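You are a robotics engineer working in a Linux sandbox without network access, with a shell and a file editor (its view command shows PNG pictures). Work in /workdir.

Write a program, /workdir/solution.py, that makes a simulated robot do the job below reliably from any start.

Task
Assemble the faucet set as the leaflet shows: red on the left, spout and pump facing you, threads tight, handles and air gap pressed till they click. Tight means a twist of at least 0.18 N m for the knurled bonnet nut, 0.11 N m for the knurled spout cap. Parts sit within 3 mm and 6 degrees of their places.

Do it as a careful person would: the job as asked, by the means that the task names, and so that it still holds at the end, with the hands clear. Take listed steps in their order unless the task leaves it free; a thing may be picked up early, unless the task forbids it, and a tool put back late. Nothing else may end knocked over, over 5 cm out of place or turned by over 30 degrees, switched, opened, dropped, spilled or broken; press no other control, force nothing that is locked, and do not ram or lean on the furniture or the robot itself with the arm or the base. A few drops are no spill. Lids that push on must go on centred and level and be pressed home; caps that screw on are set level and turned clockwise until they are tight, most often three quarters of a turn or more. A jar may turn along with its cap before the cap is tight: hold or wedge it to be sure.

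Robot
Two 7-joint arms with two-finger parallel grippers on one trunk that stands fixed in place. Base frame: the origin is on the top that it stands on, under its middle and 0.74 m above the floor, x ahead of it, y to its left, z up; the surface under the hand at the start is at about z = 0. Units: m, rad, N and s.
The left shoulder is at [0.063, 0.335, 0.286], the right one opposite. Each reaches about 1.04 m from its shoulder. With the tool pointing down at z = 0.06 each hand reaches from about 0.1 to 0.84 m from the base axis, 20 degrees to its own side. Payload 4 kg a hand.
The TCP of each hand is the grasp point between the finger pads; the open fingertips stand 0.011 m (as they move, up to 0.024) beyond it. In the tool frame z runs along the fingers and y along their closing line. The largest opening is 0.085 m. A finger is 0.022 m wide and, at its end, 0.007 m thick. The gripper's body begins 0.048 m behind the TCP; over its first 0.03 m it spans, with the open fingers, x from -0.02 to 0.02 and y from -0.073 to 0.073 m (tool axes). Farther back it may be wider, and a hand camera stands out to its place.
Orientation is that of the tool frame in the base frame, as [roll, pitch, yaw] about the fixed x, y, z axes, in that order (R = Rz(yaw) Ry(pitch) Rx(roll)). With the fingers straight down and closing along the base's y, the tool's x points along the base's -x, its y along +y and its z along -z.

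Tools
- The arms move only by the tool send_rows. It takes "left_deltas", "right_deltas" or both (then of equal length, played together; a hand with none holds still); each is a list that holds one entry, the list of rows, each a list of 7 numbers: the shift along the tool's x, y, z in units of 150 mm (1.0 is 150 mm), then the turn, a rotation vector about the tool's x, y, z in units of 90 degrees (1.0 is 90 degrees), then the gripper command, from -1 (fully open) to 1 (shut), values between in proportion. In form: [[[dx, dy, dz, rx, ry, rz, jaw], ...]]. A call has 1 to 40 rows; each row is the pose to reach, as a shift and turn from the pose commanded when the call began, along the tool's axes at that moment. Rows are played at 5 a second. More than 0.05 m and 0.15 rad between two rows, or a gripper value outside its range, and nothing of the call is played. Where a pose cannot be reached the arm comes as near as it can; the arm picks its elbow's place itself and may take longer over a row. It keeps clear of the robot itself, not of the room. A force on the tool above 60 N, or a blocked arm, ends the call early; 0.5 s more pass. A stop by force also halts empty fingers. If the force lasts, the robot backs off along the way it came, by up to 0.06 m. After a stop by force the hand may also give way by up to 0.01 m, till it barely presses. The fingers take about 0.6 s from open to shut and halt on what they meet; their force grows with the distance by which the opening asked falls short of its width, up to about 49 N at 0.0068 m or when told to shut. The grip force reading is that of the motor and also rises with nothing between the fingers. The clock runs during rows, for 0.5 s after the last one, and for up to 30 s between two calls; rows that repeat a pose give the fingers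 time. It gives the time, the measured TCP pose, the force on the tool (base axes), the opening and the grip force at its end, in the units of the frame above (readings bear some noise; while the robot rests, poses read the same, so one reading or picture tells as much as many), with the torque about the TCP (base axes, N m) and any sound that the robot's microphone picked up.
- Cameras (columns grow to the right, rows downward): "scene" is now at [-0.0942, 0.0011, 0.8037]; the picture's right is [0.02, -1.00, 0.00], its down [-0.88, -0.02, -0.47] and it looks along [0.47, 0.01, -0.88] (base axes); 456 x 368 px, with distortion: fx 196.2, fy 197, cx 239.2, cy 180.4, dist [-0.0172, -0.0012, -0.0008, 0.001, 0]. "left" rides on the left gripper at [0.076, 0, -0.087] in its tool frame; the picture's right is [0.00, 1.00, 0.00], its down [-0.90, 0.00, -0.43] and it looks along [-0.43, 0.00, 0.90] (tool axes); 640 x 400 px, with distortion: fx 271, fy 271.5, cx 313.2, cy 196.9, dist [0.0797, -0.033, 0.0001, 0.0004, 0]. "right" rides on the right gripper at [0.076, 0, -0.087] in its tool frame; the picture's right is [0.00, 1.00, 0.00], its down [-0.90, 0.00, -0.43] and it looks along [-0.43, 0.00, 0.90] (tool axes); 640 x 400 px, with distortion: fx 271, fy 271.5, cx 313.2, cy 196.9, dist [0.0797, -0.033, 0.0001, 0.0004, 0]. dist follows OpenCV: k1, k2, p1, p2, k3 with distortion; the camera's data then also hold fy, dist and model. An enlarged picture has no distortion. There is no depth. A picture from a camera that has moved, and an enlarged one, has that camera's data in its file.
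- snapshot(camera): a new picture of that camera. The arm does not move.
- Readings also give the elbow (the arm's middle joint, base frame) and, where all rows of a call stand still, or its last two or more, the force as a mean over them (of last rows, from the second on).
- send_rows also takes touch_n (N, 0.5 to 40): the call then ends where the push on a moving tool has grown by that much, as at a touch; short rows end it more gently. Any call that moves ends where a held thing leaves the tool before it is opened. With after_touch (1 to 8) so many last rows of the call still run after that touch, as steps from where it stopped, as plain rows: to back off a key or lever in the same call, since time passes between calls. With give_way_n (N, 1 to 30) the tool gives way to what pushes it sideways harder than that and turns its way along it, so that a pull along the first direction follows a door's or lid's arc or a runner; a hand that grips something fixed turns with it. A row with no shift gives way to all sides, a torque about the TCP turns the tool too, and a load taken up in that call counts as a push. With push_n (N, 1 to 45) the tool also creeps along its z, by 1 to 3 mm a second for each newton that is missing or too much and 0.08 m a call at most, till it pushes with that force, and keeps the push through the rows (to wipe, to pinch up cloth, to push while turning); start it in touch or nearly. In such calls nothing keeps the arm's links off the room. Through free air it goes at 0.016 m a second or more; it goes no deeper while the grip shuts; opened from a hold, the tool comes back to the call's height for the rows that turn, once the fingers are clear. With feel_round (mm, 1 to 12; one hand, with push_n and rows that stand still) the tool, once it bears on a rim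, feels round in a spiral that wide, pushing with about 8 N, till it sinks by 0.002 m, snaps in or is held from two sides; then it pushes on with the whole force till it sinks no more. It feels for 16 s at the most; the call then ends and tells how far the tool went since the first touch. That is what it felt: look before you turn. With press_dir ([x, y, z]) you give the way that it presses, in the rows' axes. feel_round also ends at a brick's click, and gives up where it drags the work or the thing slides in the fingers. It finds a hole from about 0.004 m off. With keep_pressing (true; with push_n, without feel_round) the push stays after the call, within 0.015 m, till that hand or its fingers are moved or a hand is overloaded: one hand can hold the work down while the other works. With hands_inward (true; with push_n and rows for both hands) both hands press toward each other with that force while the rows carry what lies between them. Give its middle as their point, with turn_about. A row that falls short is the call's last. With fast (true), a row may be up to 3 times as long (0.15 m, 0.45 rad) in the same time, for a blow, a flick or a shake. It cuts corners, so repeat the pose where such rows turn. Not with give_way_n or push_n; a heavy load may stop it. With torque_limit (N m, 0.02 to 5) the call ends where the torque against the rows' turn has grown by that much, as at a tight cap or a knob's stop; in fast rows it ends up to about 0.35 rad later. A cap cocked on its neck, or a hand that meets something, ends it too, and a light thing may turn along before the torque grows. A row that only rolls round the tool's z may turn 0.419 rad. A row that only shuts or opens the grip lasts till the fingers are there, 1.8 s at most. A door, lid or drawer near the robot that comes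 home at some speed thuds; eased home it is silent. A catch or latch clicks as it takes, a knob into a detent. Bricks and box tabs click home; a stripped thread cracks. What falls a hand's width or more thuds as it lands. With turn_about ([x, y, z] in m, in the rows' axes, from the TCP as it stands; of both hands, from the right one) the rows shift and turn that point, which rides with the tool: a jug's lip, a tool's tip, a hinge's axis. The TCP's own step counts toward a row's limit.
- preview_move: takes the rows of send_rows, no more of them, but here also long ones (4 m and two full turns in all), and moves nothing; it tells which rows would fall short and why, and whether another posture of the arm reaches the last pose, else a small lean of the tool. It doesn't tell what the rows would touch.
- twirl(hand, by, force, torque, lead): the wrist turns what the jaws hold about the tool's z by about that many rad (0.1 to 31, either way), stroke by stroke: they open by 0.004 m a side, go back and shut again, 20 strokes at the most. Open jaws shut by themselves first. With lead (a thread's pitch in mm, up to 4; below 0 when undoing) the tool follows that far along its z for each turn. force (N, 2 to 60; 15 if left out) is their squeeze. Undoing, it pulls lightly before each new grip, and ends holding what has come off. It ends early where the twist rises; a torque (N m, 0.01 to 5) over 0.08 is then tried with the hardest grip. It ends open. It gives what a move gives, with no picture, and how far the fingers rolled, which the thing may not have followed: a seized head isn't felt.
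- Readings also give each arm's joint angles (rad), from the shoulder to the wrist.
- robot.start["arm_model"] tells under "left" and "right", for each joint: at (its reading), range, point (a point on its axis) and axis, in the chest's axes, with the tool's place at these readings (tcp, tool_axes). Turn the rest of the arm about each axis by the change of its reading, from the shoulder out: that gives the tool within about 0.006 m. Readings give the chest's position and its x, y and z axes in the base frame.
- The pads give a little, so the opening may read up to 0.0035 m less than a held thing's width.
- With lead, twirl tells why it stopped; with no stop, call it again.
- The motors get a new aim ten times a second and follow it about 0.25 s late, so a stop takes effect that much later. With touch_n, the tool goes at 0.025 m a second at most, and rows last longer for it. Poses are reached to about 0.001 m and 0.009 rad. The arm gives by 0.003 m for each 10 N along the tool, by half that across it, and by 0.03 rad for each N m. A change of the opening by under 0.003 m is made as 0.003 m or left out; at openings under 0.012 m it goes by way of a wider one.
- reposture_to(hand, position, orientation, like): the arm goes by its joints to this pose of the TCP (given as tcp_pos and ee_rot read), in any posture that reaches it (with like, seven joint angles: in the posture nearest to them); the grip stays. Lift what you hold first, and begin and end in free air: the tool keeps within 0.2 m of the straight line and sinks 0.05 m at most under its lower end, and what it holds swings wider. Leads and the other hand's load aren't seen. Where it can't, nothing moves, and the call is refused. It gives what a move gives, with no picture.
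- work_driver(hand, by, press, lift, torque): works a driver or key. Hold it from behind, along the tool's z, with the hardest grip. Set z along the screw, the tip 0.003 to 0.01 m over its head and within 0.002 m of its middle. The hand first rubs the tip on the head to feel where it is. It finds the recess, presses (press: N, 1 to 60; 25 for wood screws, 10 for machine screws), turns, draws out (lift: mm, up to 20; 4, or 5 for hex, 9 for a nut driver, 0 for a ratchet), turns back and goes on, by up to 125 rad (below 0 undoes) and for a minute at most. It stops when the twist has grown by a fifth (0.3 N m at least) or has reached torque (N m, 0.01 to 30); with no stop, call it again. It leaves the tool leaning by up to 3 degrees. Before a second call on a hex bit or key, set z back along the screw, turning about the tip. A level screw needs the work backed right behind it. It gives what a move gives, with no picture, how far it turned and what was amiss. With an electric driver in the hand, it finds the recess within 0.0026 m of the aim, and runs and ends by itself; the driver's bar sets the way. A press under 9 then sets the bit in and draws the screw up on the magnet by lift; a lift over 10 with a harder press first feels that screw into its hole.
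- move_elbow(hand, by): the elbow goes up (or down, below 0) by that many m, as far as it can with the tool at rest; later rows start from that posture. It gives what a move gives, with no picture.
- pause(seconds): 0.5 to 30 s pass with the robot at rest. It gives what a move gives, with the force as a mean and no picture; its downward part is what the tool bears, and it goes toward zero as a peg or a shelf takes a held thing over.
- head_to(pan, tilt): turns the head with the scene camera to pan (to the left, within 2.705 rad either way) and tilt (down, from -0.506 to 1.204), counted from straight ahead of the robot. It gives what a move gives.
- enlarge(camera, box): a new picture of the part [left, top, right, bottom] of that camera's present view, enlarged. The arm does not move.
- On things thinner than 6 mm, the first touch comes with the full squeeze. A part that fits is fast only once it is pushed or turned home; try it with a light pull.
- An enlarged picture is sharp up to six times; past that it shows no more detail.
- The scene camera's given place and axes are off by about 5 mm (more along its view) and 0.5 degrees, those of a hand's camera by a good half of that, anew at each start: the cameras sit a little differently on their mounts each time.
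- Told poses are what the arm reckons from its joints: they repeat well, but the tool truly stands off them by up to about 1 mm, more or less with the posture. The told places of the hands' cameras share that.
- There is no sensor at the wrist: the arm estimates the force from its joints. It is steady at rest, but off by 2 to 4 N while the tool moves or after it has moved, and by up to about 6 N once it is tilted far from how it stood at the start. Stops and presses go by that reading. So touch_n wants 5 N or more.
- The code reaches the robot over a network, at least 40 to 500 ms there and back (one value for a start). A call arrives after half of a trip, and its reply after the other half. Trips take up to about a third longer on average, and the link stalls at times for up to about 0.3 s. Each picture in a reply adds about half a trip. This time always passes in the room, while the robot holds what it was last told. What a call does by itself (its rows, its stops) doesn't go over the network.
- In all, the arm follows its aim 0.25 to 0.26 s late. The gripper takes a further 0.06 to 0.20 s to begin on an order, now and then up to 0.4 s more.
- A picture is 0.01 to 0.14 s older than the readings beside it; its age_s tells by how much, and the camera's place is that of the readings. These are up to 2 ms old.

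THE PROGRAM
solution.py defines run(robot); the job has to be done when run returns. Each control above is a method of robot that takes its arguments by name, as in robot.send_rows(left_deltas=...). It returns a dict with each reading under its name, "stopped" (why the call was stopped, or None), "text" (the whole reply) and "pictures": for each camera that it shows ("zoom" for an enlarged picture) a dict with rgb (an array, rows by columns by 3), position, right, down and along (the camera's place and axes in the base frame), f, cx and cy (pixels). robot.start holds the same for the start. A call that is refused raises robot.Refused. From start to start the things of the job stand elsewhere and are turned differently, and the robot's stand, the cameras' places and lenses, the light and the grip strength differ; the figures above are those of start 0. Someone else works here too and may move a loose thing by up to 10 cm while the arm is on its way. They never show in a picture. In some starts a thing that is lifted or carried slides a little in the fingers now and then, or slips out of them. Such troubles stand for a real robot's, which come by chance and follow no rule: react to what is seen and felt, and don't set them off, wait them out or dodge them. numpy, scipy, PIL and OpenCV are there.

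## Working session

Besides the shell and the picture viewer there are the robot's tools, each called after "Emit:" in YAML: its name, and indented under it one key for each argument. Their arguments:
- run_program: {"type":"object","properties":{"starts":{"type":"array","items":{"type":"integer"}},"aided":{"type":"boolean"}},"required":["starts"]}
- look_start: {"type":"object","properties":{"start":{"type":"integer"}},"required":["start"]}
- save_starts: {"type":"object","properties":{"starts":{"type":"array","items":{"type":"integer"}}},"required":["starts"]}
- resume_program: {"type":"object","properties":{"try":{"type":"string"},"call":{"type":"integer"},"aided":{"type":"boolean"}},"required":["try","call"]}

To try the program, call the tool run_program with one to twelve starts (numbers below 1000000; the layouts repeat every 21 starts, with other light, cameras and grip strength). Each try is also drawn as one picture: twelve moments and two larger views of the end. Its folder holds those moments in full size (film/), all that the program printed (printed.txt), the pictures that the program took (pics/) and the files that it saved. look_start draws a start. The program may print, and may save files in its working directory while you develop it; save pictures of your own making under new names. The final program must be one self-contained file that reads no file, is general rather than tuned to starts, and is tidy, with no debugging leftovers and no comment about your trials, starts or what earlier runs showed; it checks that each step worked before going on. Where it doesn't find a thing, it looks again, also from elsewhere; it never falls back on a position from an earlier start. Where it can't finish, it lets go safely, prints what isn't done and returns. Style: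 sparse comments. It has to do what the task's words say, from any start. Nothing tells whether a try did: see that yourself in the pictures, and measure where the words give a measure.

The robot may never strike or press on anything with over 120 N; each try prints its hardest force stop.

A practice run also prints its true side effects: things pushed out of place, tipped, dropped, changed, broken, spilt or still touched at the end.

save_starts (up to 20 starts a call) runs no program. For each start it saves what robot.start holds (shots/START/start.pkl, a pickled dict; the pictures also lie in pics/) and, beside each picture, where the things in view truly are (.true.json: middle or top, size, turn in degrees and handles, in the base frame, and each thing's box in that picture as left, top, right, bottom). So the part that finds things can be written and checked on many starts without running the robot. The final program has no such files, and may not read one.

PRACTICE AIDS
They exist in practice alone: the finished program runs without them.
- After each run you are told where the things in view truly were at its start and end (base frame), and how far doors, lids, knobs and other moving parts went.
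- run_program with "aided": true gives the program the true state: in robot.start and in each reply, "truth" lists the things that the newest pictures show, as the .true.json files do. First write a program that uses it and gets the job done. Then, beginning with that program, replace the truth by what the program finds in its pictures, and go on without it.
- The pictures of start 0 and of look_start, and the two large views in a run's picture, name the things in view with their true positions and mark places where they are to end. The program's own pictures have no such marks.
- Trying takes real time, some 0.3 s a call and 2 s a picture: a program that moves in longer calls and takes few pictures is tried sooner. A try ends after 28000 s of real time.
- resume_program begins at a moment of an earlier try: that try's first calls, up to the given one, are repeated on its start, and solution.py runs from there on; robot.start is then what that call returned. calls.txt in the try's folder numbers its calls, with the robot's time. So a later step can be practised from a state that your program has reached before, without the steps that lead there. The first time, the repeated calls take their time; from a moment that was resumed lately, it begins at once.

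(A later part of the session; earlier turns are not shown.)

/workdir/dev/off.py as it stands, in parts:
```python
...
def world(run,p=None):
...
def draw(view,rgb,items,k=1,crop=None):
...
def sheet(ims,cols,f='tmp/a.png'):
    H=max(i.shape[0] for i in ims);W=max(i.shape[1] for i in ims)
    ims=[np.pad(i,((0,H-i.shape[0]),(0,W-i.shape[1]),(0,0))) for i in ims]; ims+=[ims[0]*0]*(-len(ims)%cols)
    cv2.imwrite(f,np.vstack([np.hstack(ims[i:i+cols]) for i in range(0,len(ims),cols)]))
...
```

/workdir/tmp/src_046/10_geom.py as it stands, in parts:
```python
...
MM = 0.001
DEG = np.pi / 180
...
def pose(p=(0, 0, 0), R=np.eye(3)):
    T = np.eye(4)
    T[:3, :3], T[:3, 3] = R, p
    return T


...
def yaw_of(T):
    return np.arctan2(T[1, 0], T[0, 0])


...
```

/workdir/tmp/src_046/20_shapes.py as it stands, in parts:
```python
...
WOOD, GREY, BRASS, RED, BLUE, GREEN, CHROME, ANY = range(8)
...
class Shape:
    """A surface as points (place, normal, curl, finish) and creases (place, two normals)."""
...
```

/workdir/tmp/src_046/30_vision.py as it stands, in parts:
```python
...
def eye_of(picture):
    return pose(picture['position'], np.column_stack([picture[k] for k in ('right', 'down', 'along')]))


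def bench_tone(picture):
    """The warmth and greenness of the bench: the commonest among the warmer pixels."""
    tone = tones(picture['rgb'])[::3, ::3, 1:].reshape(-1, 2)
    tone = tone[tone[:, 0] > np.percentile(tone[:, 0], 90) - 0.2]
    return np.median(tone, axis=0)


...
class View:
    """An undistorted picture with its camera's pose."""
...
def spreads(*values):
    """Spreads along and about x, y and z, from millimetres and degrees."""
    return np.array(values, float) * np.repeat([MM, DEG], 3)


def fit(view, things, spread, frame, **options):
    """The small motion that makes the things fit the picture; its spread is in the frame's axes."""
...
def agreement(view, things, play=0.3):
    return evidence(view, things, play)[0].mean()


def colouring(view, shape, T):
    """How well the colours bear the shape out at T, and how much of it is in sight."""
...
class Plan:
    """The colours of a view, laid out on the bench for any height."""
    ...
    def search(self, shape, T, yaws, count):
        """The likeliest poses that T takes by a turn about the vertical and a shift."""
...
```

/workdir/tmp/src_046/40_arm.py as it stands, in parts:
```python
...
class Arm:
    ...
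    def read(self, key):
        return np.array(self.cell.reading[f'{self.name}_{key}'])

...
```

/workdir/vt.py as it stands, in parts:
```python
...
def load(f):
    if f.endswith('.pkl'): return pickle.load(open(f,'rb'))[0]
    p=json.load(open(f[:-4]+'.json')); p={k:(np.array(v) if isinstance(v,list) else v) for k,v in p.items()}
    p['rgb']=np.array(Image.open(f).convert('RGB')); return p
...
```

Emit:
run_program:
  starts: [192,193,194,195,196,197,198,199,200,201,202,203]

```text
start 192: the program ran to its end; ended at 1264 s after 599 calls; force stops 0; side effects: none; picture: runs/047_start192/film.png
truly, at the start (base frame, m): hot cartridge middle [0.222, 0.248, 0.032], turned -68.0 degrees; cold cartridge middle [0.221, -0.231, 0.032], turned 65.0 degrees; deck plate middle [0.224, 0.071, 0.01], turned -86.0 degrees; swivel spout middle [0.436, -0.335, 0.056], turned -90.0 degrees; soap pump collar middle [0.185, 0.436, 0.018], turned -165.0 degrees; soap pump middle [0.47, 0.435, 0.058], turned -90.0 degrees; knurled bonnet nut middle [0.273, 0.6, 0.009], turned -144.0 degrees; hot faucet handle middle [0.421, 0.339, 0.034], turned 54.0 degrees; knurled bonnet nut middle [0.464, 0.058, 0.009], turned -3.0 degrees; cold faucet handle middle [0.443, -0.197, 0.034], turned -109.0 degrees; knurled spout cap middle [0.069, -0.161, 0.012], turned -148.0 degrees; air gap cap middle [0.402, 0.574, 0.009], turned 11.0 degrees; air gap cover middle [0.165, -0.156, 0.023], turned 55.0 degrees
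truly, at the end (base frame, m): hot cartridge middle [0.364, 0.15, 0.126], turned -68.0 degrees; cold cartridge middle [0.365, -0.051, 0.126], turned -10.0 degrees; deck plate middle [0.364, 0.051, 0.094], turned -90.0 degrees; swivel spout middle [0.283, 0.05, 0.151], turned -90.0 degrees; soap pump collar middle [0.366, 0.227, 0.084], turned -157.0 degrees; soap pump middle [0.336, 0.227, 0.082], turned -90.0 degrees; knurled bonnet nut middle [0.365, -0.05, 0.12], turned -134.0 degrees; hot faucet handle middle [0.364, 0.15, 0.139], turned -90.0 degrees; knurled bonnet nut middle [0.365, 0.15, 0.12], turned 172.0 degrees; cold faucet handle middle [0.365, -0.051, 0.139], turned 1.0 degrees; knurled spout cap middle [0.365, 0.05, 0.181], turned 144.0 degrees; air gap cap middle [0.365, -0.128, 0.115], turned -107.0 degrees; air gap cover middle [0.365, -0.128, 0.111], turned -50.0 degrees

start 193: the program ran to its end; ended at 1549 s after 670 calls; force stops 0; side effects: none; picture: runs/047_start193/film.png
truly, at the start (base frame, m): hot cartridge middle [0.418, 0.287, 0.032], turned 19.0 degrees; cold cartridge middle [0.156, -0.345, 0.032], turned 144.0 degrees; deck plate middle [0.226, -0.014, 0.01], turned -77.0 degrees; swivel spout middle [0.436, -0.385, 0.056], turned -90.0 degrees; soap pump collar middle [0.176, 0.248, 0.018], turned 154.0 degrees; soap pump middle [0.47, 0.385, 0.058], turned -90.0 degrees; knurled bonnet nut middle [0.174, 0.165, 0.009], turned 0.0 degrees; hot faucet handle middle [0.504, 0.148, 0.034], turned -13.0 degrees; knurled bonnet nut middle [0.082, -0.133, 0.009], turned 42.0 degrees; cold faucet handle middle [0.485, -0.278, 0.034], turned -19.0 degrees; knurled spout cap middle [0.468, -0.467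, 0.012], turned -160.0 degrees; air gap cap middle [0.232, 0.323, 0.009], turned -75.0 degrees; air gap cover middle [0.205, -0.522, 0.023], turned -53.0 degrees; leaflet middle [0.659, -0.066, 0.133], turned -91.0 degrees
truly, at the end (base frame, m): hot cartridge middle [0.365, 0.1, 0.126], turned -87.0 degrees; deck plate middle [0.366, 0.0, 0.094], turned -90.0 degrees; swivel spout middle [0.282, 0.001, 0.151], turned -91.0 degrees; soap pump collar middle [0.365, 0.179, 0.084], turned -102.0 degrees; soap pump middle [0.335, 0.178, 0.082], turned -89.0 degrees; hot faucet handle middle [0.365, 0.1, 0.139], turned 90.0 degrees; cold faucet handle middle [0.365, -0.1, 0.139], turned 0.0 degrees; knurled spout cap middle [0.365, 0.0, 0.181], turned 130.0 degrees; air gap cover middle [0.365, -0.178, 0.111], turned 49.0 degrees
hot bonnet nut: it slipped out of the fingers
cold bonnet nut: it slipped out of the fingers
cold bonnet nut: it slipped out of the fingers

start 194: the program ran to its end; ended at 2213 s after 1352 calls; force stops 0; side effects: none; picture: runs/047_start194/film.png
truly, at the start (base frame, m): hot cartridge middle [0.237, 0.459, 0.032], turned -44.0 degrees; cold cartridge middle [0.182, -0.407, 0.032], turned -2.0 degrees; deck plate middle [0.206, -0.125, 0.01], turned -68.0 degrees; swivel spout middle [0.436, -0.485, 0.056], turned -90.0 degrees; soap pump collar middle [0.242, 0.393, 0.018], turned 33.0 degrees; soap pump middle [0.502, 0.11, 0.009], turned -91.0 degrees; knurled bonnet nut middle [0.147, 0.25, 0.009], turned 42.0 degrees; hot faucet handle middle [0.407, 0.179, 0.034], turned -102.0 degrees; knurled bonnet nut middle [0.494, -0.08, 0.009], turned -52.0 degrees; cold faucet handle middle [0.49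, -0.312, 0.034], turned 7.0 degrees; knurled spout cap middle [0.47, -0.578, 0.012], turned 96.0 degrees; air gap cap middle [0.247, 0.097, 0.009], turned 167.0 degrees; air gap cover middle [0.264, -0.296, 0.023], turned -173.0 degrees
truly, at the end (base frame, m): hot cartridge middle [0.364, 0.054, 0.116], turned -119.0 degrees; cold cartridge middle [0.367, -0.144, 0.125], turned -2.0 degrees; deck plate middle [0.172, -0.032, 0.01], turned 90.0 degrees; swivel spout middle [0.442, -0.516, 0.056], turned -68.0 degrees; soap pump collar middle [0.242, 0.393, 0.018], turned 33.0 degrees; soap pump middle [0.502, 0.11, 0.009], turned -91.0 degrees; knurled bonnet nut middle [0.147, 0.25, 0.009], turned 42.0 degrees; hot faucet handle middle [0.407, 0.179, 0.034], turned -102.0 degrees; knurled bonnet nut middle [0.494, -0.08, 0.009], turned -52.0 degrees; cold faucet handle middle [0.49, -0.312, 0.034], turned 7.0 degrees; knurled spout cap middle [0.47, -0.578, 0.012], turned 96.0 degrees; air gap cap middle [0.247, 0.097, 0.009], turned 167.0 degrees; air gap cover middle [0.264, -0.296, 0.023], turned -173.0 degrees
deck plate: it does not go on
deck plate: it does not go on
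deck plate: it does not go on
deck plate: it does not go on
deck plate: it does not go on
deck plate: it does not go on
deck plate: it does not go on
deck plate: it does not go on
deck plate: it does not go on
Not done, since it gave up on the deck plate: deck plate, hot bonnet nut, cold bonnet nut, spout, spout cap, hot handle, cold handle, air gap cap, pump collar, air gap cover, soap pump, last look

start 195: the program ran to its end; ended at 1527 s after 702 calls; force stops 0; side effects: none; picture: runs/047_start195/film.png
truly, at the start (base frame, m): hot cartridge middle [0.29, 0.447, 0.032], turned 19.0 degrees; cold cartridge middle [0.457, -0.101, 0.032], turned 113.0 degrees; deck plate middle [0.456, 0.103, 0.01], turned -88.0 degrees; swivel spout middle [0.436, -0.335, 0.056], turned -90.0 degrees; soap pump collar middle [0.202, 0.206, 0.018], turned 27.0 degrees; soap pump middle [0.505, 0.487, 0.009], turned 64.0 degrees; knurled bonnet nut middle [0.197, 0.282, 0.009], turned -115.0 degrees; hot faucet handle middle [0.472, 0.317, 0.034], turned 90.0 degrees; knurled bonnet nut middle [0.275, -0.405, 0.009], turned -114.0 degrees; cold faucet handle middle [0.435, -0.218, 0.034], turned 106.0 degrees; knurled spout cap middle [0.178, -0.391, 0.012], turned -168.0 degrees; air gap cap middle [0.396, 0.555, 0.009], turned -21.0 degrees; air gap cover middle [0.239, -0.289, 0.023], turned 123.0 degrees; leaflet middle [0.607, -0.004, 0.133], turned -91.0 degrees
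truly, at the end (base frame, m): hot cartridge middle [0.365, 0.15, 0.126], turned -40.0 degrees; cold cartridge middle [0.366, -0.05, 0.126], turned -36.0 degrees; deck plate middle [0.366, 0.05, 0.094], turned 90.0 degrees; swivel spout middle [0.283, 0.05, 0.151], turned -90.0 degrees; soap pump collar middle [0.364, 0.229, 0.084], turned 55.0 degrees; soap pump middle [0.334, 0.229, 0.082], turned -90.0 degrees; knurled bonnet nut middle [0.365, 0.15, 0.12], turned 97.0 degrees; hot faucet handle middle [0.365, 0.15, 0.139], turned 0.0 degrees; cold faucet handle middle [0.366, -0.05, 0.139], turned -90.0 degrees; knurled spout cap middle [0.365, 0.05, 0.181], turned -167.0 degrees; air gap cap middle [0.365, -0.128, 0.115], turned 101.0 degrees; air gap cover middle [0.365, -0.128, 0.111], turned 168.0 degrees
cold bonnet nut: it slipped out of the fingers
cold bonnet nut: it slipped out of the fingers
cold handle: it slipped out of the fingers
air gap cap: it slipped out of the fingers

start 196: the program ran to its end; ended at 4904 s after 2381 calls; force stops 0; side effects: none; picture: runs/047_start196/film.png
truly, at the start (base frame, m): hot cartridge middle [0.184, 0.05, 0.032], turned -1.0 degrees; cold cartridge middle [0.476, -0.285, 0.032], turned 126.0 degrees; deck plate middle [0.182, -0.111, 0.01], turned -93.0 degrees; swivel spout middle [0.386, -0.435, 0.056], turned -90.0 degrees; soap pump collar middle [0.075, 0.214, 0.018], turned -45.0 degrees; soap pump middle [0.462, 0.389, 0.009], turned 158.0 degrees; knurled bonnet nut middle [0.22, 0.441, 0.009], turned 45.0 degrees; hot faucet handle middle [0.375, 0.25, 0.034], turned -123.0 degrees; knurled bonnet nut middle [0.372, -0.499, 0.009], turned 48.0 degrees; cold faucet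 handle middle [0.461, -0.207, 0.034], turned 37.0 degrees; knurled spout cap middle [0.422, -0.367, 0.012], turned -134.0 degrees; air gap cap middle [0.087, 0.042, 0.009], turned -144.0 degrees; air gap cover middle [0.566, -0.445, 0.023], turned -123.0 degrees; leaflet middle [0.628, -0.018, 0.133], turned -88.0 degrees
truly, at the end (base frame, m): cold cartridge middle [0.315, -0.15, 0.126], turned 171.0 degrees; deck plate middle [0.315, -0.05, 0.094], turned 90.0 degrees; swivel spout middle [0.233, -0.049, 0.151], turned -91.0 degrees; soap pump collar middle [0.314, 0.128, 0.084], turned 90.0 degrees; soap pump middle [0.283, 0.126, 0.082], turned -88.0 degrees; hot faucet handle middle [0.315, 0.05, 0.139], turned -90.0 degrees; cold faucet handle middle [0.315, -0.15, 0.139], turned 0.0 degrees; knurled spout cap middle [0.315, -0.05, 0.181], turned -69.0 degrees; air gap cover middle [0.315, -0.228, 0.111], turned -159.0 degrees
spout cap: it slipped out of the fingers
spout cap: there is no way to take it
spout cap: there is no way to take it
air gap cover: it slipped out of the fingers
air gap cover: it slipped out of the fingers

start 197: the program ran to its end; ended at 1388 s after 578 calls; force stops 0; side effects: none; picture: runs/047_start197/film.png
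truly, at the start (base frame, m): hot cartridge middle [0.159, 0.214, 0.032], turned -177.0 degrees; cold cartridge middle [0.556, -0.067, 0.032], turned -49.0 degrees; deck plate middle [0.192, 0.403, 0.01], turned 72.0 degrees; swivel spout middle [0.436, -0.185, 0.056], turned -90.0 degrees; soap pump collar middle [0.577, 0.557, 0.018], turned 85.0 degrees; soap pump middle [0.722, 0.71, 0.009], turned -78.0 degrees; knurled bonnet nut middle [0.301, 0.719, 0.009], turned -35.0 degrees; hot faucet handle middle [0.512, 0.472, 0.034], turned -52.0 degrees; knurled bonnet nut middle [0.501, 0.156, 0.009], turned 22.0 degrees; cold faucet handle middle [0.495, -0.09, 0.034], turned -90.0 degrees; knurled spout cap middle [0.453, 0.034, 0.012], turned -157.0 degrees; air gap cap middle [0.374, 0.489, 0.009], turned 115.0 degrees; air gap cover middle [0.232, -0.016, 0.023], turned 174.0 degrees; leaflet middle [0.639, 0.2, 0.133], turned -90.0 degrees
truly, at the end (base frame, m): cold cartridge middle [0.365, 0.099, 0.126], turned 57.0 degrees; deck plate middle [0.366, 0.199, 0.094], turned -90.0 degrees; swivel spout middle [0.283, 0.2, 0.151], turned -90.0 degrees; soap pump collar middle [0.364, 0.379, 0.084], turned -21.0 degrees; soap pump middle [0.334, 0.378, 0.082], turned -89.0 degrees; knurled bonnet nut middle [0.365, 0.1, 0.12], turned -133.0 degrees; hot faucet handle middle [0.365, 0.301, 0.139], turned 90.0 degrees; knurled bonnet nut middle [0.365, 0.3, 0.12], turned 104.0 degrees; cold faucet handle middle [0.365, 0.099, 0.139], turned 90.0 degrees; knurled spout cap middle [0.365, 0.2, 0.181], turned -3.0 degrees; air gap cap middle [0.365, 0.022, 0.115], turned -21.0 degrees; air gap cover middle [0.365, 0.022, 0.111], turned 144.0 degrees

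start 198: the program ran to its end; ended at 1464 s after 610 calls; force stops 0; side effects: none; picture: runs/047_start198/film.png
truly, at the start (base frame, m): hot cartridge middle [0.494, 0.261, 0.032], turned -22.0 degrees; cold cartridge middle [0.472, -0.18, 0.032], turned -178.0 degrees; deck plate middle [0.139, 0.085, 0.01], turned -65.0 degrees; swivel spout middle [0.436, -0.335, 0.056], turned -90.0 degrees; soap pump collar middle [0.401, 0.403, 0.02], turned -20.0 degrees; soap pump middle [0.512, 0.489, 0.009], turned 153.0 degrees; hot faucet handle middle [0.405, 0.317, 0.034], turned -91.0 degrees; knurled bonnet nut middle [0.238, -0.16, 0.009], turned 162.0 degrees; cold faucet handle middle [0.495, -0.25, 0.034], turned -92.0 degrees; knurled spout cap middle [0.487, -0.112, 0.012], turned -118.0 degrees; air gap cap middle [0.164, 0.395, 0.009], turned 0.0 degrees; air gap cover middle [0.23, -0.293, 0.023], turned 142.0 degrees; leaflet middle [0.672, 0.024, 0.133], turned -98.0 degrees
truly, at the end (base frame, m): hot cartridge middle [0.365, 0.15, 0.126], turned -82.0 degrees; cold cartridge middle [0.366, -0.05, 0.126], turned 92.0 degrees; deck plate middle [0.366, 0.051, 0.094], turned 90.0 degrees; swivel spout middle [0.283, 0.05, 0.151], turned -90.0 degrees; soap pump collar middle [0.366, 0.228, 0.084], turned 100.0 degrees; soap pump middle [0.336, 0.227, 0.082], turned -89.0 degrees; hot faucet handle middle [0.365, 0.15, 0.139], turned 90.0 degrees; knurled bonnet nut middle [0.365, 0.15, 0.12], turned -158.0 degrees; cold faucet handle middle [0.366, -0.05, 0.139], turned 90.0 degrees; knurled spout cap middle [0.365, 0.05, 0.181], turned -21.0 degrees; air gap cover middle [0.365, -0.128, 0.111], turned 81.0 degrees

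start 199: the program ran to its end; ended at 1621 s after 707 calls; force stops 0; side effects: none; picture: runs/047_start199/film.png
truly, at the start (base frame, m): hot cartridge middle [0.225, 0.331, 0.032], turned 32.0 degrees; cold cartridge middle [0.221, -0.34, 0.032], turned -45.0 degrees; deck plate middle [0.23, -0.04, 0.01], turned 51.0 degrees; swivel spout middle [0.436, -0.385, 0.056], turned -90.0 degrees; soap pump collar middle [0.355, 0.502, 0.018], turned -10.0 degrees; soap pump middle [0.479, 0.538, 0.009], turned -90.0 degrees; knurled bonnet nut middle [0.097, 0.16, 0.009], turned 136.0 degrees; hot faucet handle middle [0.587, 0.313, 0.034], turned -121.0 degrees; knurled bonnet nut middle [0.225, -0.262, 0.009], turned 122.0 degrees; cold faucet handle middle [0.446, -0.263, 0.034], turned -176.0 degrees; knurled spout cap middle [0.59, -0.28, 0.012], turned 60.0 degrees; air gap cap middle [0.609, 0.464, 0.009], turned -51.0 degrees; air gap cover middle [0.358, -0.522, 0.023], turned 89.0 degrees; leaflet middle [0.654, 0.006, 0.133], turned -92.0 degrees
truly, at the end (base frame, m): deck plate middle [0.366, 0.001, 0.094], turned 90.0 degrees; swivel spout middle [0.283, 0.0, 0.151], turned -90.0 degrees; soap pump collar middle [0.364, 0.179, 0.084], turned 110.0 degrees; soap pump middle [0.334, 0.178, 0.082], turned -88.0 degrees; hot faucet handle middle [0.365, 0.101, 0.139], turned 90.0 degrees; cold faucet handle middle [0.365, -0.1, 0.139], turned 180.0 degrees; knurled spout cap middle [0.365, 0.0, 0.181], turned 112.0 degrees; air gap cap middle [0.365, -0.178, 0.115], turned -66.0 degrees; air gap cover middle [0.365, -0.178, 0.111], turned -76.0 degrees
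cold cartridge: it slipped out of the fingers

start 200: the program ran to its end; ended at 1317 s after 655 calls; force stops 0; side effects: none; picture: runs/047_start200/film.png
truly, at the start (base frame, m): hot cartridge middle [0.351, 0.457, 0.032], turned 14.0 degrees; cold cartridge middle [0.489, -0.12, 0.032], turned -169.0 degrees; deck plate middle [0.198, -0.033, 0.01], turned -84.0 degrees; swivel spout middle [0.436, -0.385, 0.056], turned -90.0 degrees; soap pump collar middle [0.218, 0.271, 0.018], turned -103.0 degrees; soap pump middle [0.51, 0.357, 0.009], turned 13.0 degrees; knurled bonnet nut middle [0.634, 0.283, 0.009], turned -31.0 degrees; hot faucet handle middle [0.502, 0.114, 0.034], turned 67.0 degrees; knurled bonnet nut middle [0.172, -0.497, 0.009], turned -112.0 degrees; cold faucet handle middle [0.41, -0.306, 0.034], turned -2.0 degrees; knurled spout cap middle [0.614, -0.346, 0.012], turned 68.0 degrees; air gap cap middle [0.148, 0.169, 0.009], turned 36.0 degrees; air gap cover middle [0.326, -0.492, 0.023], turned -62.0 degrees; leaflet middle [0.688, 0.005, 0.133], turned -90.0 degrees
truly, at the end (base frame, m): hot cartridge middle [0.366, 0.1, 0.126], turned 179.0 degrees; cold cartridge middle [0.366, -0.1, 0.126], turned -34.0 degrees; deck plate middle [0.366, 0.001, 0.094], turned -91.0 degrees; swivel spout middle [0.283, 0.001, 0.151], turned -91.0 degrees; soap pump collar middle [0.366, 0.179, 0.084], turned 119.0 degrees; soap pump middle [0.335, 0.179, 0.082], turned -91.0 degrees; knurled bonnet nut middle [0.365, -0.1, 0.12], turned 56.0 degrees; hot faucet handle middle [0.366, 0.1, 0.139], turned -90.0 degrees; cold faucet handle middle [0.366, -0.1, 0.139], turned 1.0 degrees; knurled spout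 cap middle [0.365, 0.0, 0.181], turned -31.0 degrees; air gap cover middle [0.365, -0.178, 0.111], turned -2.0 degrees

start 201: the program ran to its end; ended at 1481 s after 710 calls; force stops 0; side effects: none; picture: runs/047_start201/film.png
truly, at the start (base frame, m): hot cartridge middle [0.482, 0.438, 0.032], turned -28.0 degrees; cold cartridge middle [0.635, -0.212, 0.032], turned 138.0 degrees; deck plate middle [0.203, 0.156, 0.01], turned 114.0 degrees; swivel spout middle [0.436, -0.385, 0.056], turned -90.0 degrees; soap pump collar middle [0.564, 0.464, 0.018], turned 52.0 degrees; soap pump middle [0.47, 0.385, 0.058], turned -90.0 degrees; knurled bonnet nut middle [0.225, 0.47, 0.009], turned 67.0 degrees; hot faucet handle middle [0.462, 0.249, 0.034], turned 34.0 degrees; knurled bonnet nut middle [0.165, -0.234, 0.009], turned 135.0 degrees; cold faucet handle middle [0.449, -0.271, 0.034], turned 40.0 degrees; knurled spout cap middle [0.391, -0.555, 0.012], turned -173.0 degrees; air gap cap middle [0.631, 0.364, 0.009], turned 38.0 degrees; air gap cover middle [0.207, -0.401, 0.023], turned 167.0 degrees; leaflet middle [0.662, 0.072, 0.133], turned -94.0 degrees
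truly, at the end (base frame, m): hot cartridge middle [0.365, 0.099, 0.126], turned -163.0 degrees; cold cartridge middle [0.365, -0.1, 0.126], turned -56.0 degrees; deck plate middle [0.364, 0.0, 0.094], turned -89.0 degrees; swivel spout middle [0.283, 0.0, 0.151], turned -90.0 degrees; soap pump collar middle [0.364, 0.178, 0.084], turned 165.0 degrees; soap pump middle [0.334, 0.177, 0.082], turned -90.0 degrees; knurled bonnet nut middle [0.365, 0.1, 0.12], turned 95.0 degrees; hot faucet handle middle [0.365, 0.099, 0.139], turned 90.0 degrees; cold faucet handle middle [0.365, -0.1, 0.139], turned -180.0 degrees; knurled spout cap middle [0.365, 0.0, 0.181], turned 134.0 degrees; air gap cap middle [0.365, -0.178, 0.115], turned -175.0 degrees; air gap cover middle [0.365, -0.178, 0.111], turned 168.0 degrees
hot handle: it slipped out of the fingers
hot handle: it slipped out of the fingers
cold handle: it slipped out of the fingers
pump collar: it slipped out of the fingers

start 202: the program ran to its end; ended at 1207 s after 579 calls; force stops 0; side effects: none; picture: runs/047_start202/film.png
truly, at the start (base frame, m): hot cartridge middle [0.434, 0.319, 0.032], turned -176.0 degrees; cold cartridge middle [0.505, -0.034, 0.032], turned 70.0 degrees; deck plate middle [0.217, 0.087, 0.01], turned -100.0 degrees; swivel spout middle [0.436, -0.385, 0.056], turned -90.0 degrees; soap pump collar middle [0.187, 0.341, 0.018], turned -111.0 degrees; soap pump middle [0.486, 0.417, 0.009], turned -154.0 degrees; knurled bonnet nut middle [0.334, 0.554, 0.009], turned -149.0 degrees; hot faucet handle middle [0.492, 0.224, 0.034], turned -96.0 degrees; knurled bonnet nut middle [0.647, -0.402, 0.009], turned -26.0 degrees; cold faucet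 handle middle [0.482, -0.178, 0.034], turned -87.0 degrees; knurled spout cap middle [0.414, -0.519, 0.012], turned 179.0 degrees; air gap cap middle [0.476, 0.09, 0.009], turned -85.0 degrees; air gap cover middle [0.157, -0.251, 0.023], turned -2.0 degrees
truly, at the end (base frame, m): hot cartridge middle [0.364, 0.1, 0.126], turned 64.0 degrees; cold cartridge middle [0.366, -0.1, 0.126], turned -80.0 degrees; deck plate middle [0.366, 0.001, 0.094], turned 90.0 degrees; swivel spout middle [0.283, 0.001, 0.151], turned -90.0 degrees; soap pump collar middle [0.364, 0.178, 0.084], turned -50.0 degrees; soap pump middle [0.334, 0.178, 0.082], turned -90.0 degrees; knurled bonnet nut middle [0.365, 0.1, 0.12], turned 3.0 degrees; hot faucet handle middle [0.364, 0.1, 0.139], turned 0.0 degrees; knurled bonnet nut middle [0.365, -0.1, 0.12], turned 154.0 degrees; cold faucet handle middle [0.366, -0.1, 0.139], turned 0.0 degrees; knurled spout cap middle [0.365, 0.0, 0.181], turned -9.0 degrees; air gap cap middle [0.365, -0.178, 0.115], turned -10.0 degrees; air gap cover middle [0.365, -0.178, 0.111], turned 133.0 degrees

start 203: the program ran to its end; ended at 1375 s after 600 calls; force stops 0; side effects: none; picture: runs/047_start203/film.png
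truly, at the start (base frame, m): cold cartridge middle [0.328, -0.341, 0.032], turned 170.0 degrees; deck plate middle [0.121, 0.107, 0.01], turned -98.0 degrees; swivel spout middle [0.386, -0.185, 0.056], turned -90.0 degrees; soap pump collar middle [0.497, 0.613, 0.018], turned -54.0 degrees; soap pump middle [0.463, 0.516, 0.009], turned 92.0 degrees; knurled bonnet nut middle [0.285, 0.679, 0.009], turned 72.0 degrees; hot faucet handle middle [0.43, 0.411, 0.034], turned 127.0 degrees; knurled bonnet nut middle [0.24, -0.356, 0.009], turned 135.0 degrees; cold faucet handle middle [0.43, -0.058, 0.034], turned -26.0 degrees; knurled spout cap middle [0.153, -0.103, 0.012], turned 145.0 degrees; air gap cap middle [0.152, 0.339, 0.009], turned -169.0 degrees; air gap cover middle [0.613, -0.047, 0.023], turned 3.0 degrees; leaflet middle [0.603, 0.22, 0.133], turned -92.0 degrees; pocket screw box middle [0.45, 0.76, 0.038], turned 5.0 degrees
truly, at the end (base frame, m): deck plate middle [0.316, 0.201, 0.094], turned -90.0 degrees; swivel spout middle [0.233, 0.199, 0.151], turned -89.0 degrees; soap pump collar middle [0.316, 0.377, 0.084], turned -8.0 degrees; soap pump middle [0.285, 0.378, 0.082], turned -91.0 degrees; knurled bonnet nut middle [0.315, 0.3, 0.12], turned -79.0 degrees; hot faucet handle middle [0.316, 0.3, 0.139], turned 0.0 degrees; cold faucet handle middle [0.315, 0.101, 0.139], turned 90.0 degrees; knurled spout cap middle [0.315, 0.2, 0.181], turned 164.0 degrees; air gap cover middle [0.315, 0.022, 0.111], turned 167.0 degrees
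```

```bash
cd /workdir; cat tmp/s5.py; head -40 runs/047_start194/calls.txt | cut -c1-150; ls runs/047_start194/pics | head -30
```

```text
import sys, cv2, numpy as np, glob, os
exec(open('dev/off.py').read())
ims=[]
for a in sys.argv[2:]:
    if '_start' in a: run=a; continue
    f='runs/%s/pics/%03d_zoom.png'%(run,int(a))
    ims.append(label(cv2.resize(cv2.imread(f),(480,300),interpolation=cv2.INTER_AREA),run[4:]+' '+a))
sheet(ims,int(sys.argv[1]))
1 1.6 s send_rows
2 1.8 s preview_move
3 10.4 s send_rows
4 13.0 s send_rows
5 13.8 s send_rows
6 14.0 s preview_move
7 22.6 s send_rows
8 24.8 s send_rows
9 25.9 s head_to
10 25.9 s snapshot
11 26.1 s enlarge
12 27.9 s send_rows
13 28.2 s preview_move
14 33.8 s send_rows
15 33.8 s enlarge
16 35.2 s send_rows
17 35.5 s preview_move
18 42.5 s send_rows
19 42.6 s enlarge
20 44.4 s send_rows
21 44.7 s preview_move
22 50.5 s send_rows
23 50.5 s enlarge
24 52.3 s send_rows
25 52.6 s preview_move
26 61.2 s send_rows
27 64.2 s send_rows
28 64.3 s enlarge
29 64.5 s enlarge
30 65.6 s send_rows
31 65.9 s preview_move
32 69.5 s send_rows
33 69.5 s enlarge
34 69.7 s enlarge
35 70.8 s send_rows
36 71.1 s preview_move
37 77.7 s send_rows
38 78.6 s send_rows
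39 78.9 s preview_move
40 84.9 s send_rows
000_left.json
000_left.png
000_right.json
000_right.png
000_scene.json
000_scene.png
012_scene.json
012_scene.png
013_zoom.json
013_zoom.png
018_zoom.json
018_zoom.png
023_zoom.json
023_zoom.png
028_zoom.json
028_zoom.png
034_zoom.json
034_zoom.png
035_zoom.json
035_zoom.png
040_zoom.json
040_zoom.png
041_zoom.json
041_zoom.png
051_zoom.json
051_zoom.png
057_zoom.json
057_zoom.png
062_zoom.json
062_zoom.png
```

View /workdir/runs/047_start194/film.png

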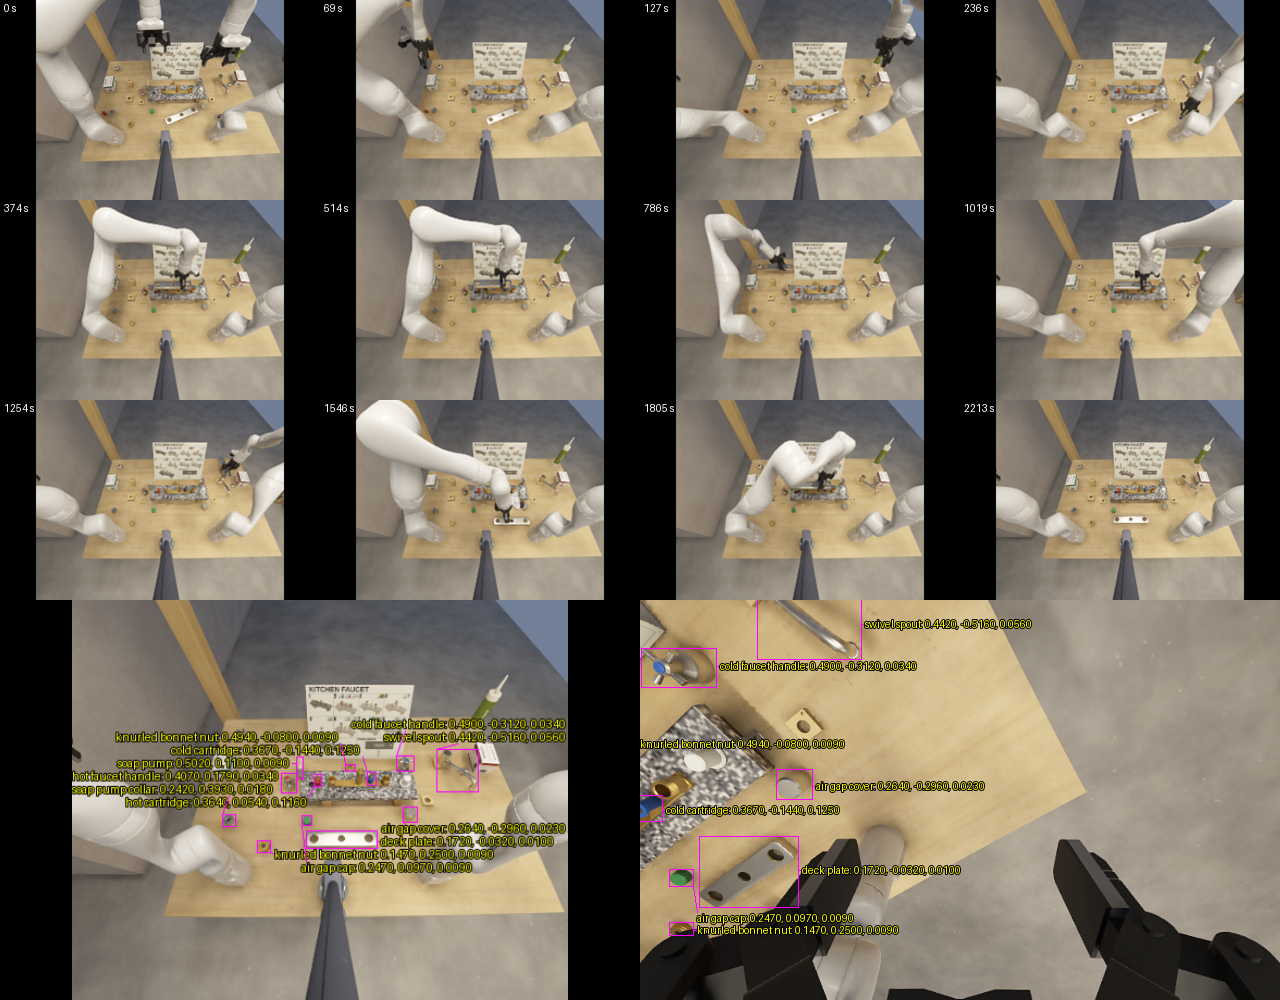

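```bash
cd /workdir && cat runs/047_start194/pics/013_zoom.json; echo; sed -n 95,238p src/20_shapes.py | grep -n -A22 "def valve_shape"; cat > tmp/d1.py <<'E'
exec(open('dev/off.py').read())
from PIL import Image
def jp(run,name):
    f='runs/%s/pics/%s'%(run,name); p=json.load(open(f+'.json')); p['rgb']=np.array(Image.open(f+'.png').convert('RGB')); return p
if __name__=='__main__':
    run=sys.argv[1]; w=world(run); b=w.bench
    p=jp(run,'013_zoom'); wood=bench_tone(jp(run,'000_scene'))
    view=View(p,eye_of(p),wood); eye=eye_of(jp(run,'012_scene'))
    middle = eye[:3, 3] - eye[:3, 2] * eye[2, 3] / eye[2, 2]
    whole=Shape(2); whole.skin = np.vstack([b.deck.skin, b.valve.skin[::4]]); ims=[]
    for s,T0 in Plan(view, middle, (0.25, 0.4)).search(whole, pose(), np.arange(-45, 46, 3) * DEG, 4):
        T = fit(view, [(b.valve, T0), (b.deck, T0)], spreads(6, 6, 2, 0.1, 0.1, 2), T0) @ T0
        print(s,T0[:2,3]/MM,T[:3,3]/MM,yaw_of(T)/DEG,colouring(view,b.valve,T),agreement(view,[(b.valve,T)]),agreement(view,[(b.deck,T)]))
        ims.append(draw(view,p['rgb'],[(b.valve,T),(b.deck,T,(0,255,0))]))
    print(p['rgb'].shape)
    ims.append(cv2.cvtColor((view.colours[BRASS]*255).astype(np.uint8),8)); ims.append(cv2.cvtColor((view.colours[GREY]*255).astype(np.uint8),8))
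    sheet(ims,2)
E
python3 tmp/d1.py 047_start194
```

```text
{"position": [-0.0919, -0.0001, 0.806], "right": [-0.0006, -1.0, 0.0], "down": [-0.8684, 0.0005, -0.4959], "along": [0.4959, -0.0003, -0.8684], "f": 418.1, "cx": 228.7, "cy": 176.3, "age_s": 0.033}
120:def valve_shape():
121-    """The valve body and the air gap, about the foot of the spout's post."""
122-    shape = Shape().block(BRASS, (0, 0), (14, 114), 87, 92, 3, 3)
123-    for y in (-0.1, 0.1):
124-        shape.lathe(BRASS, [(14.8, 92), (14.8, 109.5), (15.4, 110), (15.4, 118.2), (14.5, 119), (11.9, 119),
125-                            (10.6, 117.5), (10.6, 94), (0, 94)], shift(y=y))
126-    shape.lathe(BRASS, [(12.3, 92), (12.3, 165), (9.5, 168), (4.8, 168), (4.8, 178), (3.7, 179), (0, 179)])
127-    shape.seam(12.3, 115).seam(12.3, 154.5)
128-    return shape.lathe(GREY, [(20, 84), (20, 87), (14, 87), (14, 117), (12, 119), (0, 119)], shift(y=-0.178))
129-
130-
131-def deck_shape():
132-    return Shape(2).block(GREY, (0, 0), (60, 220), 64, 84, holes=[(0, 178, 13.5)])
133-
134-
135-def jig_shape():
136-    """The deck's feet and the holders that are screwed to the bench beside it."""
137-    shape = Shape(2).lathe(WOOD, [(11, 10), (11, 35), (0, 35)], shift(0.155, -0.385))
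138-    for middle, half, high in [((-35, 285), (22, 22), 12), ((-35, -285), (22, 22), 12), ((0, 385), (27, 27), 20),
139-                               ((135, 385), (20, 20), 78), ((155, -385), (30, 30), 10),
140-                               ((0, 120), (56, 19), 64), ((0, -160), (56, 19), 64)]:
141-        shape.block(WOOD, middle, half, 0, high)
142-    return shape
0.42102593183517456 [372.37 -42.38] [368.07 -44.44  -0.22] -6.005415326398622 (np.float64(0.6000601533365263), np.float64(1.0)) 0.5596842446892611 0.5684377917583693
0.41949382424354553 [362.37 -96.38] [367.74 -98.7    0.3 ] -2.999926616740535 (np.float64(0.8240692529463621), np.float64(1.0)) 0.5133833621544784 0.5671358170904045
0.417693555355072 [ 374.37 -100.38] [ 375.13 -100.03    1.49] -0.5115620767392065 (np.float64(0.908570323836051), np.float64(1.0)) 0.6568400517392651 0.7042425307188354
0.395311176776886 [378.37 -22.38] [377.32 -21.56   0.23] -13.100764820234412 (np.float64(0.5668751119906278), np.float64(1.0)) 0.5342415050982766 0.4482961726390704
(373, 456, 3)
```

View /workdir/tmp/a.png

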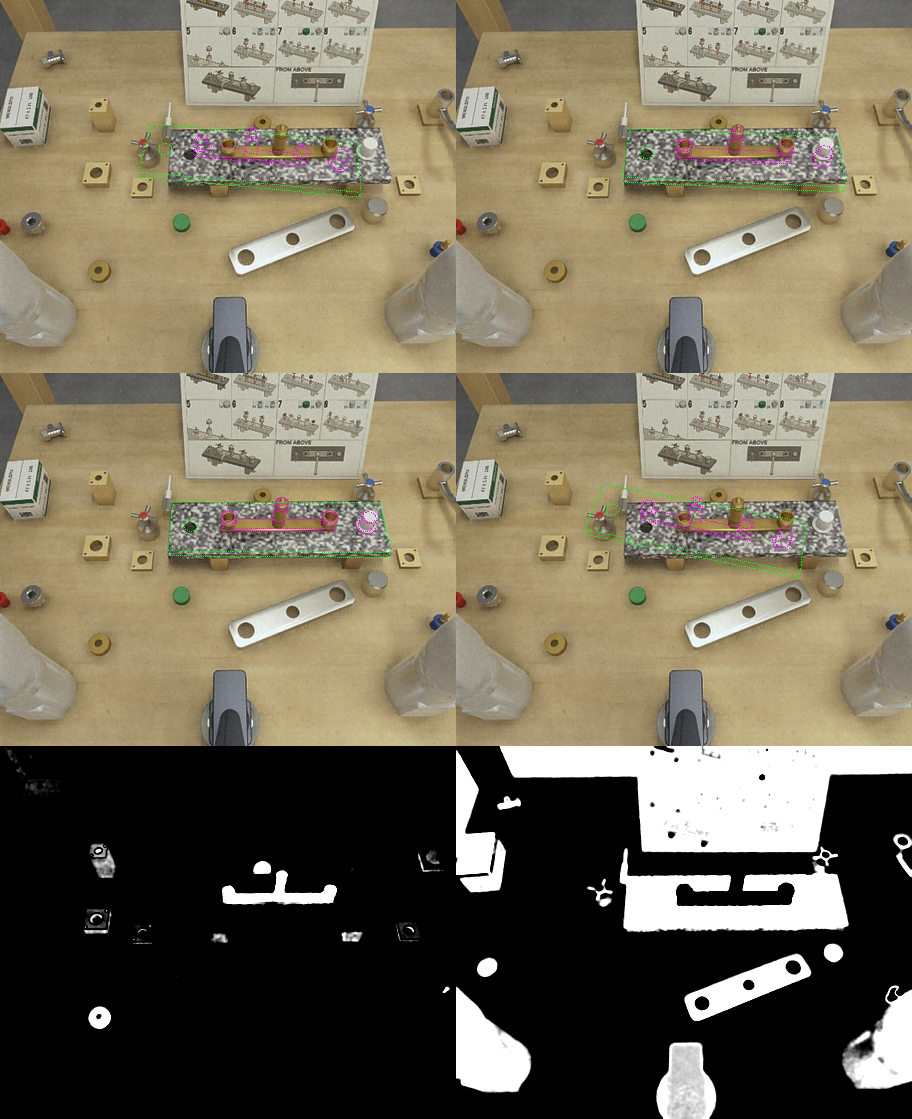

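```bash
cd /workdir && cat dev/trace.py | head -70; cat dev/truth.py; cat dev/t6.py; ls -d runs/04[0-7]_* runs/037_* runs/02[4-9]_* runs/019_* runs/016_* | wc -l; ls runs/046_start180 | grep -E "^v00(0|1|2)" | head -20; df -h /workdir | tail -1
```

```text
import time, pickle, sys, traceback
np.set_printoptions(precision=1, suppress=True, linewidth=200)
LOG = open('log.txt', 'w'); T0 = time.time()
def say(*a): print(*a, file=LOG, flush=True)
def extra(d):
    return ' | '.join(l[:170] for l in d['text'].split('\n') if not l.startswith(('time_s', 'left_', 'right_', 'chest', 'head pan', 'left joints', 'right joints', 'stops so far')))
_call = Cell.call
def call(s, name, **kw):
    s.n = getattr(s, 'n', 0) + 1
    d = _call(s, name, **kw); e = extra(d)
    e = e.replace('the force on the tool changed by as much as was asked', 'touch').replace("; the commanded pose now lies on the row's line, as far along as the tool got", '')
    if name == 'enlarge': s.last = d['pictures']['zoom']
    elif e and e != 'every row is in reach' and name not in ('snapshot', 'head_to') or name == 'reposture_to': say('    >', s.n, name, *[f.name for f in traceback.extract_stack()[-5:-7:-1]], e[:330])
    return d
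Cell.call = call
def truth_of(w, part, T=None, th=None):
    T = part.pose if T is None else T
    l = [t for t in th or w.cell.reading.get('truth') or [] if t['name'] == TN.get(part.name, part.name)]
    if not l or T is None: return None, ''
    c = apply(T, true_mid(part))
    t = min(l, key=lambda t: np.linalg.norm(c - t['centre']))
    return t, 'err%s lean %.0f/%s' % ((c - t['centre']) / MM, lean_of(T) / DEG, t['tilt'])
_look = Worker.look
def look(w, arm, points, *ignored):
    v = _look(w, arm, points, *ignored); c = w.cell
    why = sys._getframe(1 + (sys._getframe(1).f_code.co_name == '<listcomp>')).f_code.co_name
    n = 'v%04d_%s' % (c.n, why); p = dict(c.last)
    cv2.imwrite(n + '.jpg', p.pop('rgb')[:, :, ::-1], [cv2.IMWRITE_JPEG_QUALITY, 97, cv2.IMWRITE_JPEG_SAMPLING_FACTOR, cv2.IMWRITE_JPEG_SAMPLING_FACTOR_444])
    p.update(cam=arm.name, tool=arm.pose, width=arm.width, truth=c.reading.get('truth'), deck=w.bench.pose, eye=v.eye, wood=c.wood[arm.name], joints=[a.joints for a in w.arms],
             parts={q.name: (q.pose, q.fitted) for q in w.bench.parts}, job=getattr(w, 'job', None), load=arm.load and arm.load.name, held=arm.held, shown=arm.shown, clutter=np.packbits([w.bench.bare, w.bench.cluttered]) if why in ('spot', 'scans', 'confirm') else None, ignored=[q.name for q in ignored])
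    pickle.dump(p, open(n + '.pk', 'wb'))
    return v
Worker.look = look
def traced(cls, name, after=None):
    f = getattr(cls, name)
    def g(w, *a, **k):
        M.clear(); r = f(w, *a, **k); say(w.cell.n, 't%.0f' % w.cell.reading['time_s'], name, after(w, r, *a) if after else ''); return r
    setattr(cls, name, g)
def tilt(T): return np.arccos(-T[2, 2]) / DEG
_match = match; M = []; _agree = agreement; A = [0]
def match(*a, **k): M.append(_match(*a, **k)); return M[-1]
def agreement(*a): A[0] = _agree(*a); return A[0]
def lk(): return 'like ' + ' / '.join('%.2f %.2f %.2f w%.1f #%d' % (m.edge, m.colour, m.share, m.weight, m.trial) for m in M[:1] + M[1:][-2:])
def true_at(w, part):
    t = truth_of(w, part, w.bench.place(part))[0]
    return t and 'TRUE %s yaw %s tilt %s z %s' % ((np.array(t['centre']) - w.F) / MM, t['yaw'], t['tilt'], t['foot_top_z'])
traced(Worker, 'find_deck', lambda w, r: ((w.bench.pose[:3, 3] - w.F) / MM, round(yaw_of(w.bench.pose) / DEG, 2), round(A[0], 2)))
traced(Worker, 'find_mount', lambda w, r, a: '%s %s %s %.2f' % (a.name, a.camera[:3, 3] / MM, rotvec(a.camera) / DEG, A[0]))
_sd = Worker.sight_deck
def sight_deck(w, a):
    for d in _sd(w, a): say('deck', a.name, (np.array(d[:2]) - w.F[:2]) / MM, '%.2f %.2f' % (d[2] / DEG, A[0])); yield d
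Worker.sight_deck = sight_deck
traced(Worker, 'survey', lambda w, r: ' | '.join('%s %s' % (p.name, truth_of(w, p, None, w.cell.robot.start.get('truth'))[1][3:] if p.pose is not None else 'MISSING') for p in w.bench.parts))
traced(Worker, 'confirm', lambda w, r, a, p: '%s %s %s' % (r, lk(), truth_of(w, p)[1]))
traced(Worker, 'seek', lambda w, r, p, *a: '%s %s %s' % (p.name, p.pose[:3, 3] / MM, truth_of(w, p)[1]))
traced(Worker, 'sight_place', lambda w, r, a, p, *x: 'shift %s %.2f' % (((r @ w.bench.place(p))[:3, 3] - w.bench.place(p)[:3, 3] + (w.bench.pose[:3, 3] - w.F) * w.F.any()) / MM, A[0]))
traced(Fitter, 'approach', lambda w, m, p, seat: ('' if seat else 'ASIDE ' + p.name) + '%s w%.0f open %.0f tilt %.0f cost %.1f %.1f seats %s at %s slide %s' % (m.arm.name, m.width / MM, m.take.opening / MM, tilt(m.take.tool), m.cost, m.take.cost, m.seats, m.take.tool[:3, 3] / MM, m.slide / MM))
traced(Fitter, 'lay_down')
traced(Fitter, 'duck', lambda w, r, a, p: 'tilt %.0f tcp z %.0f' % (tilt(a.pose), a.pose[2, 3] / MM))
traced(Fitter, 'peck', lambda w, r, a: r)
traced(Fitter, 'screw', lambda w, r, *a: r)
traced(Fitter, 'review')
traced(Fitter, 'reach_in', lambda w, r, a, T: 'miss %s' % ((a.pose - T)[:3, 3] / MM))
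traced(Fitter, 'sink', lambda w, r, a, p, g: '%s tilt %.0f off %s F %s %s' % (r, tilt(a.pose), (p.pose - g)[:3, 3] / MM, a.read('wrist_force'), true_at(w, p)))
_insp = Fitter.inspect
def inspect(w, p, *x):
    M.clear(); r = None
    try: r = _insp(w, p, *x); return r
    finally:
        if M: off = inv(w.bench.place(p)) @ M[-1].pose; say(w.cell.n, 'inspect', r, lk(), 'off', off[:3, 3] / MM, 'lean %.1f yaw %.1f' % (lean_of(off) / DEG, yaw_of(off) / DEG), true_at(w, p))
TN = {'spout': 'swivel spout', 'spout cap': 'knurled spout cap', 'hot handle': 'hot faucet handle', 'cold handle': 'cold faucet handle', 'pump collar': 'soap pump collar', 'hot bonnet nut': 'knurled bonnet nut', 'cold bonnet nut': 'knurled bonnet nut'}
def true_mid(part):
    P = part.shape.skin[:, :3]
    return {'spout': np.array([0.082, 0, 0.048]), 'soap pump': np.array([0.0305, 0, 0.0545])}.get(part.name, (P.min(0) + P.max(0)) / 2)
def true_pose(part, t):
    yaw = t['yaw'] * DEG
    if part.name == 'spout': R = turn(EZ, yaw - np.pi / 2) @ turn(EY, t['tilt'] * DEG)
    elif part.name == 'soap pump': R = turn(EZ, yaw - np.pi / 2) if t['tilt'] < 45 else turn(EZ, yaw + np.pi) @ turn(EY, 7.5 * DEG) @ turn(EX, -np.pi / 2)
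    else: R = turn(EZ, yaw)
    return pose(t['centre']) @ R @ pose(-true_mid(part))
def true_parts(parts, things):
    for part in parts:
        l = sorted([t for t in things if t['name'] == TN.get(part.name, part.name)], key=lambda t: -t['centre'][1] * part.place[0])
        if l and not (part.name == 'cold bonnet nut' and len(l) == 1): part.pose = true_pose(part, l[0])
    sp = [t for t in things if t['name'] == 'swivel spout'][0]['centre']
    return shift(round(sp[0] - 0.071, 3), sp[1] + 0.385)
class Late(BaseException): pass
_c2 = Cell.call
def _timed(s, name, **kw):
    if s.reading['time_s'] > 4500: raise Late()
    return _c2(s, name, **kw)
Cell.call = _timed
def run(robot):
    w = begin(robot)
    try: w.work()
    except Late: print('LATE')
    except Exception: say(traceback.format_exc()); print(traceback.format_exc()[-300:])
    finally: print('real %.0f sim %.0f' % (time.time() - T0, w.cell.reading['time_s']), [p.name for p in w.bench.parts if not p.fitted])
126
v0015_find_mount.jpg
v0015_find_mount.pk
v0020_sight_deck.jpg
v0020_sight_deck.pk
v0024_sight_deck.jpg
v0024_sight_deck.pk
v0029_survey.jpg
v0029_survey.pk
/dev/vda        252G   14G   68G  17% /
```

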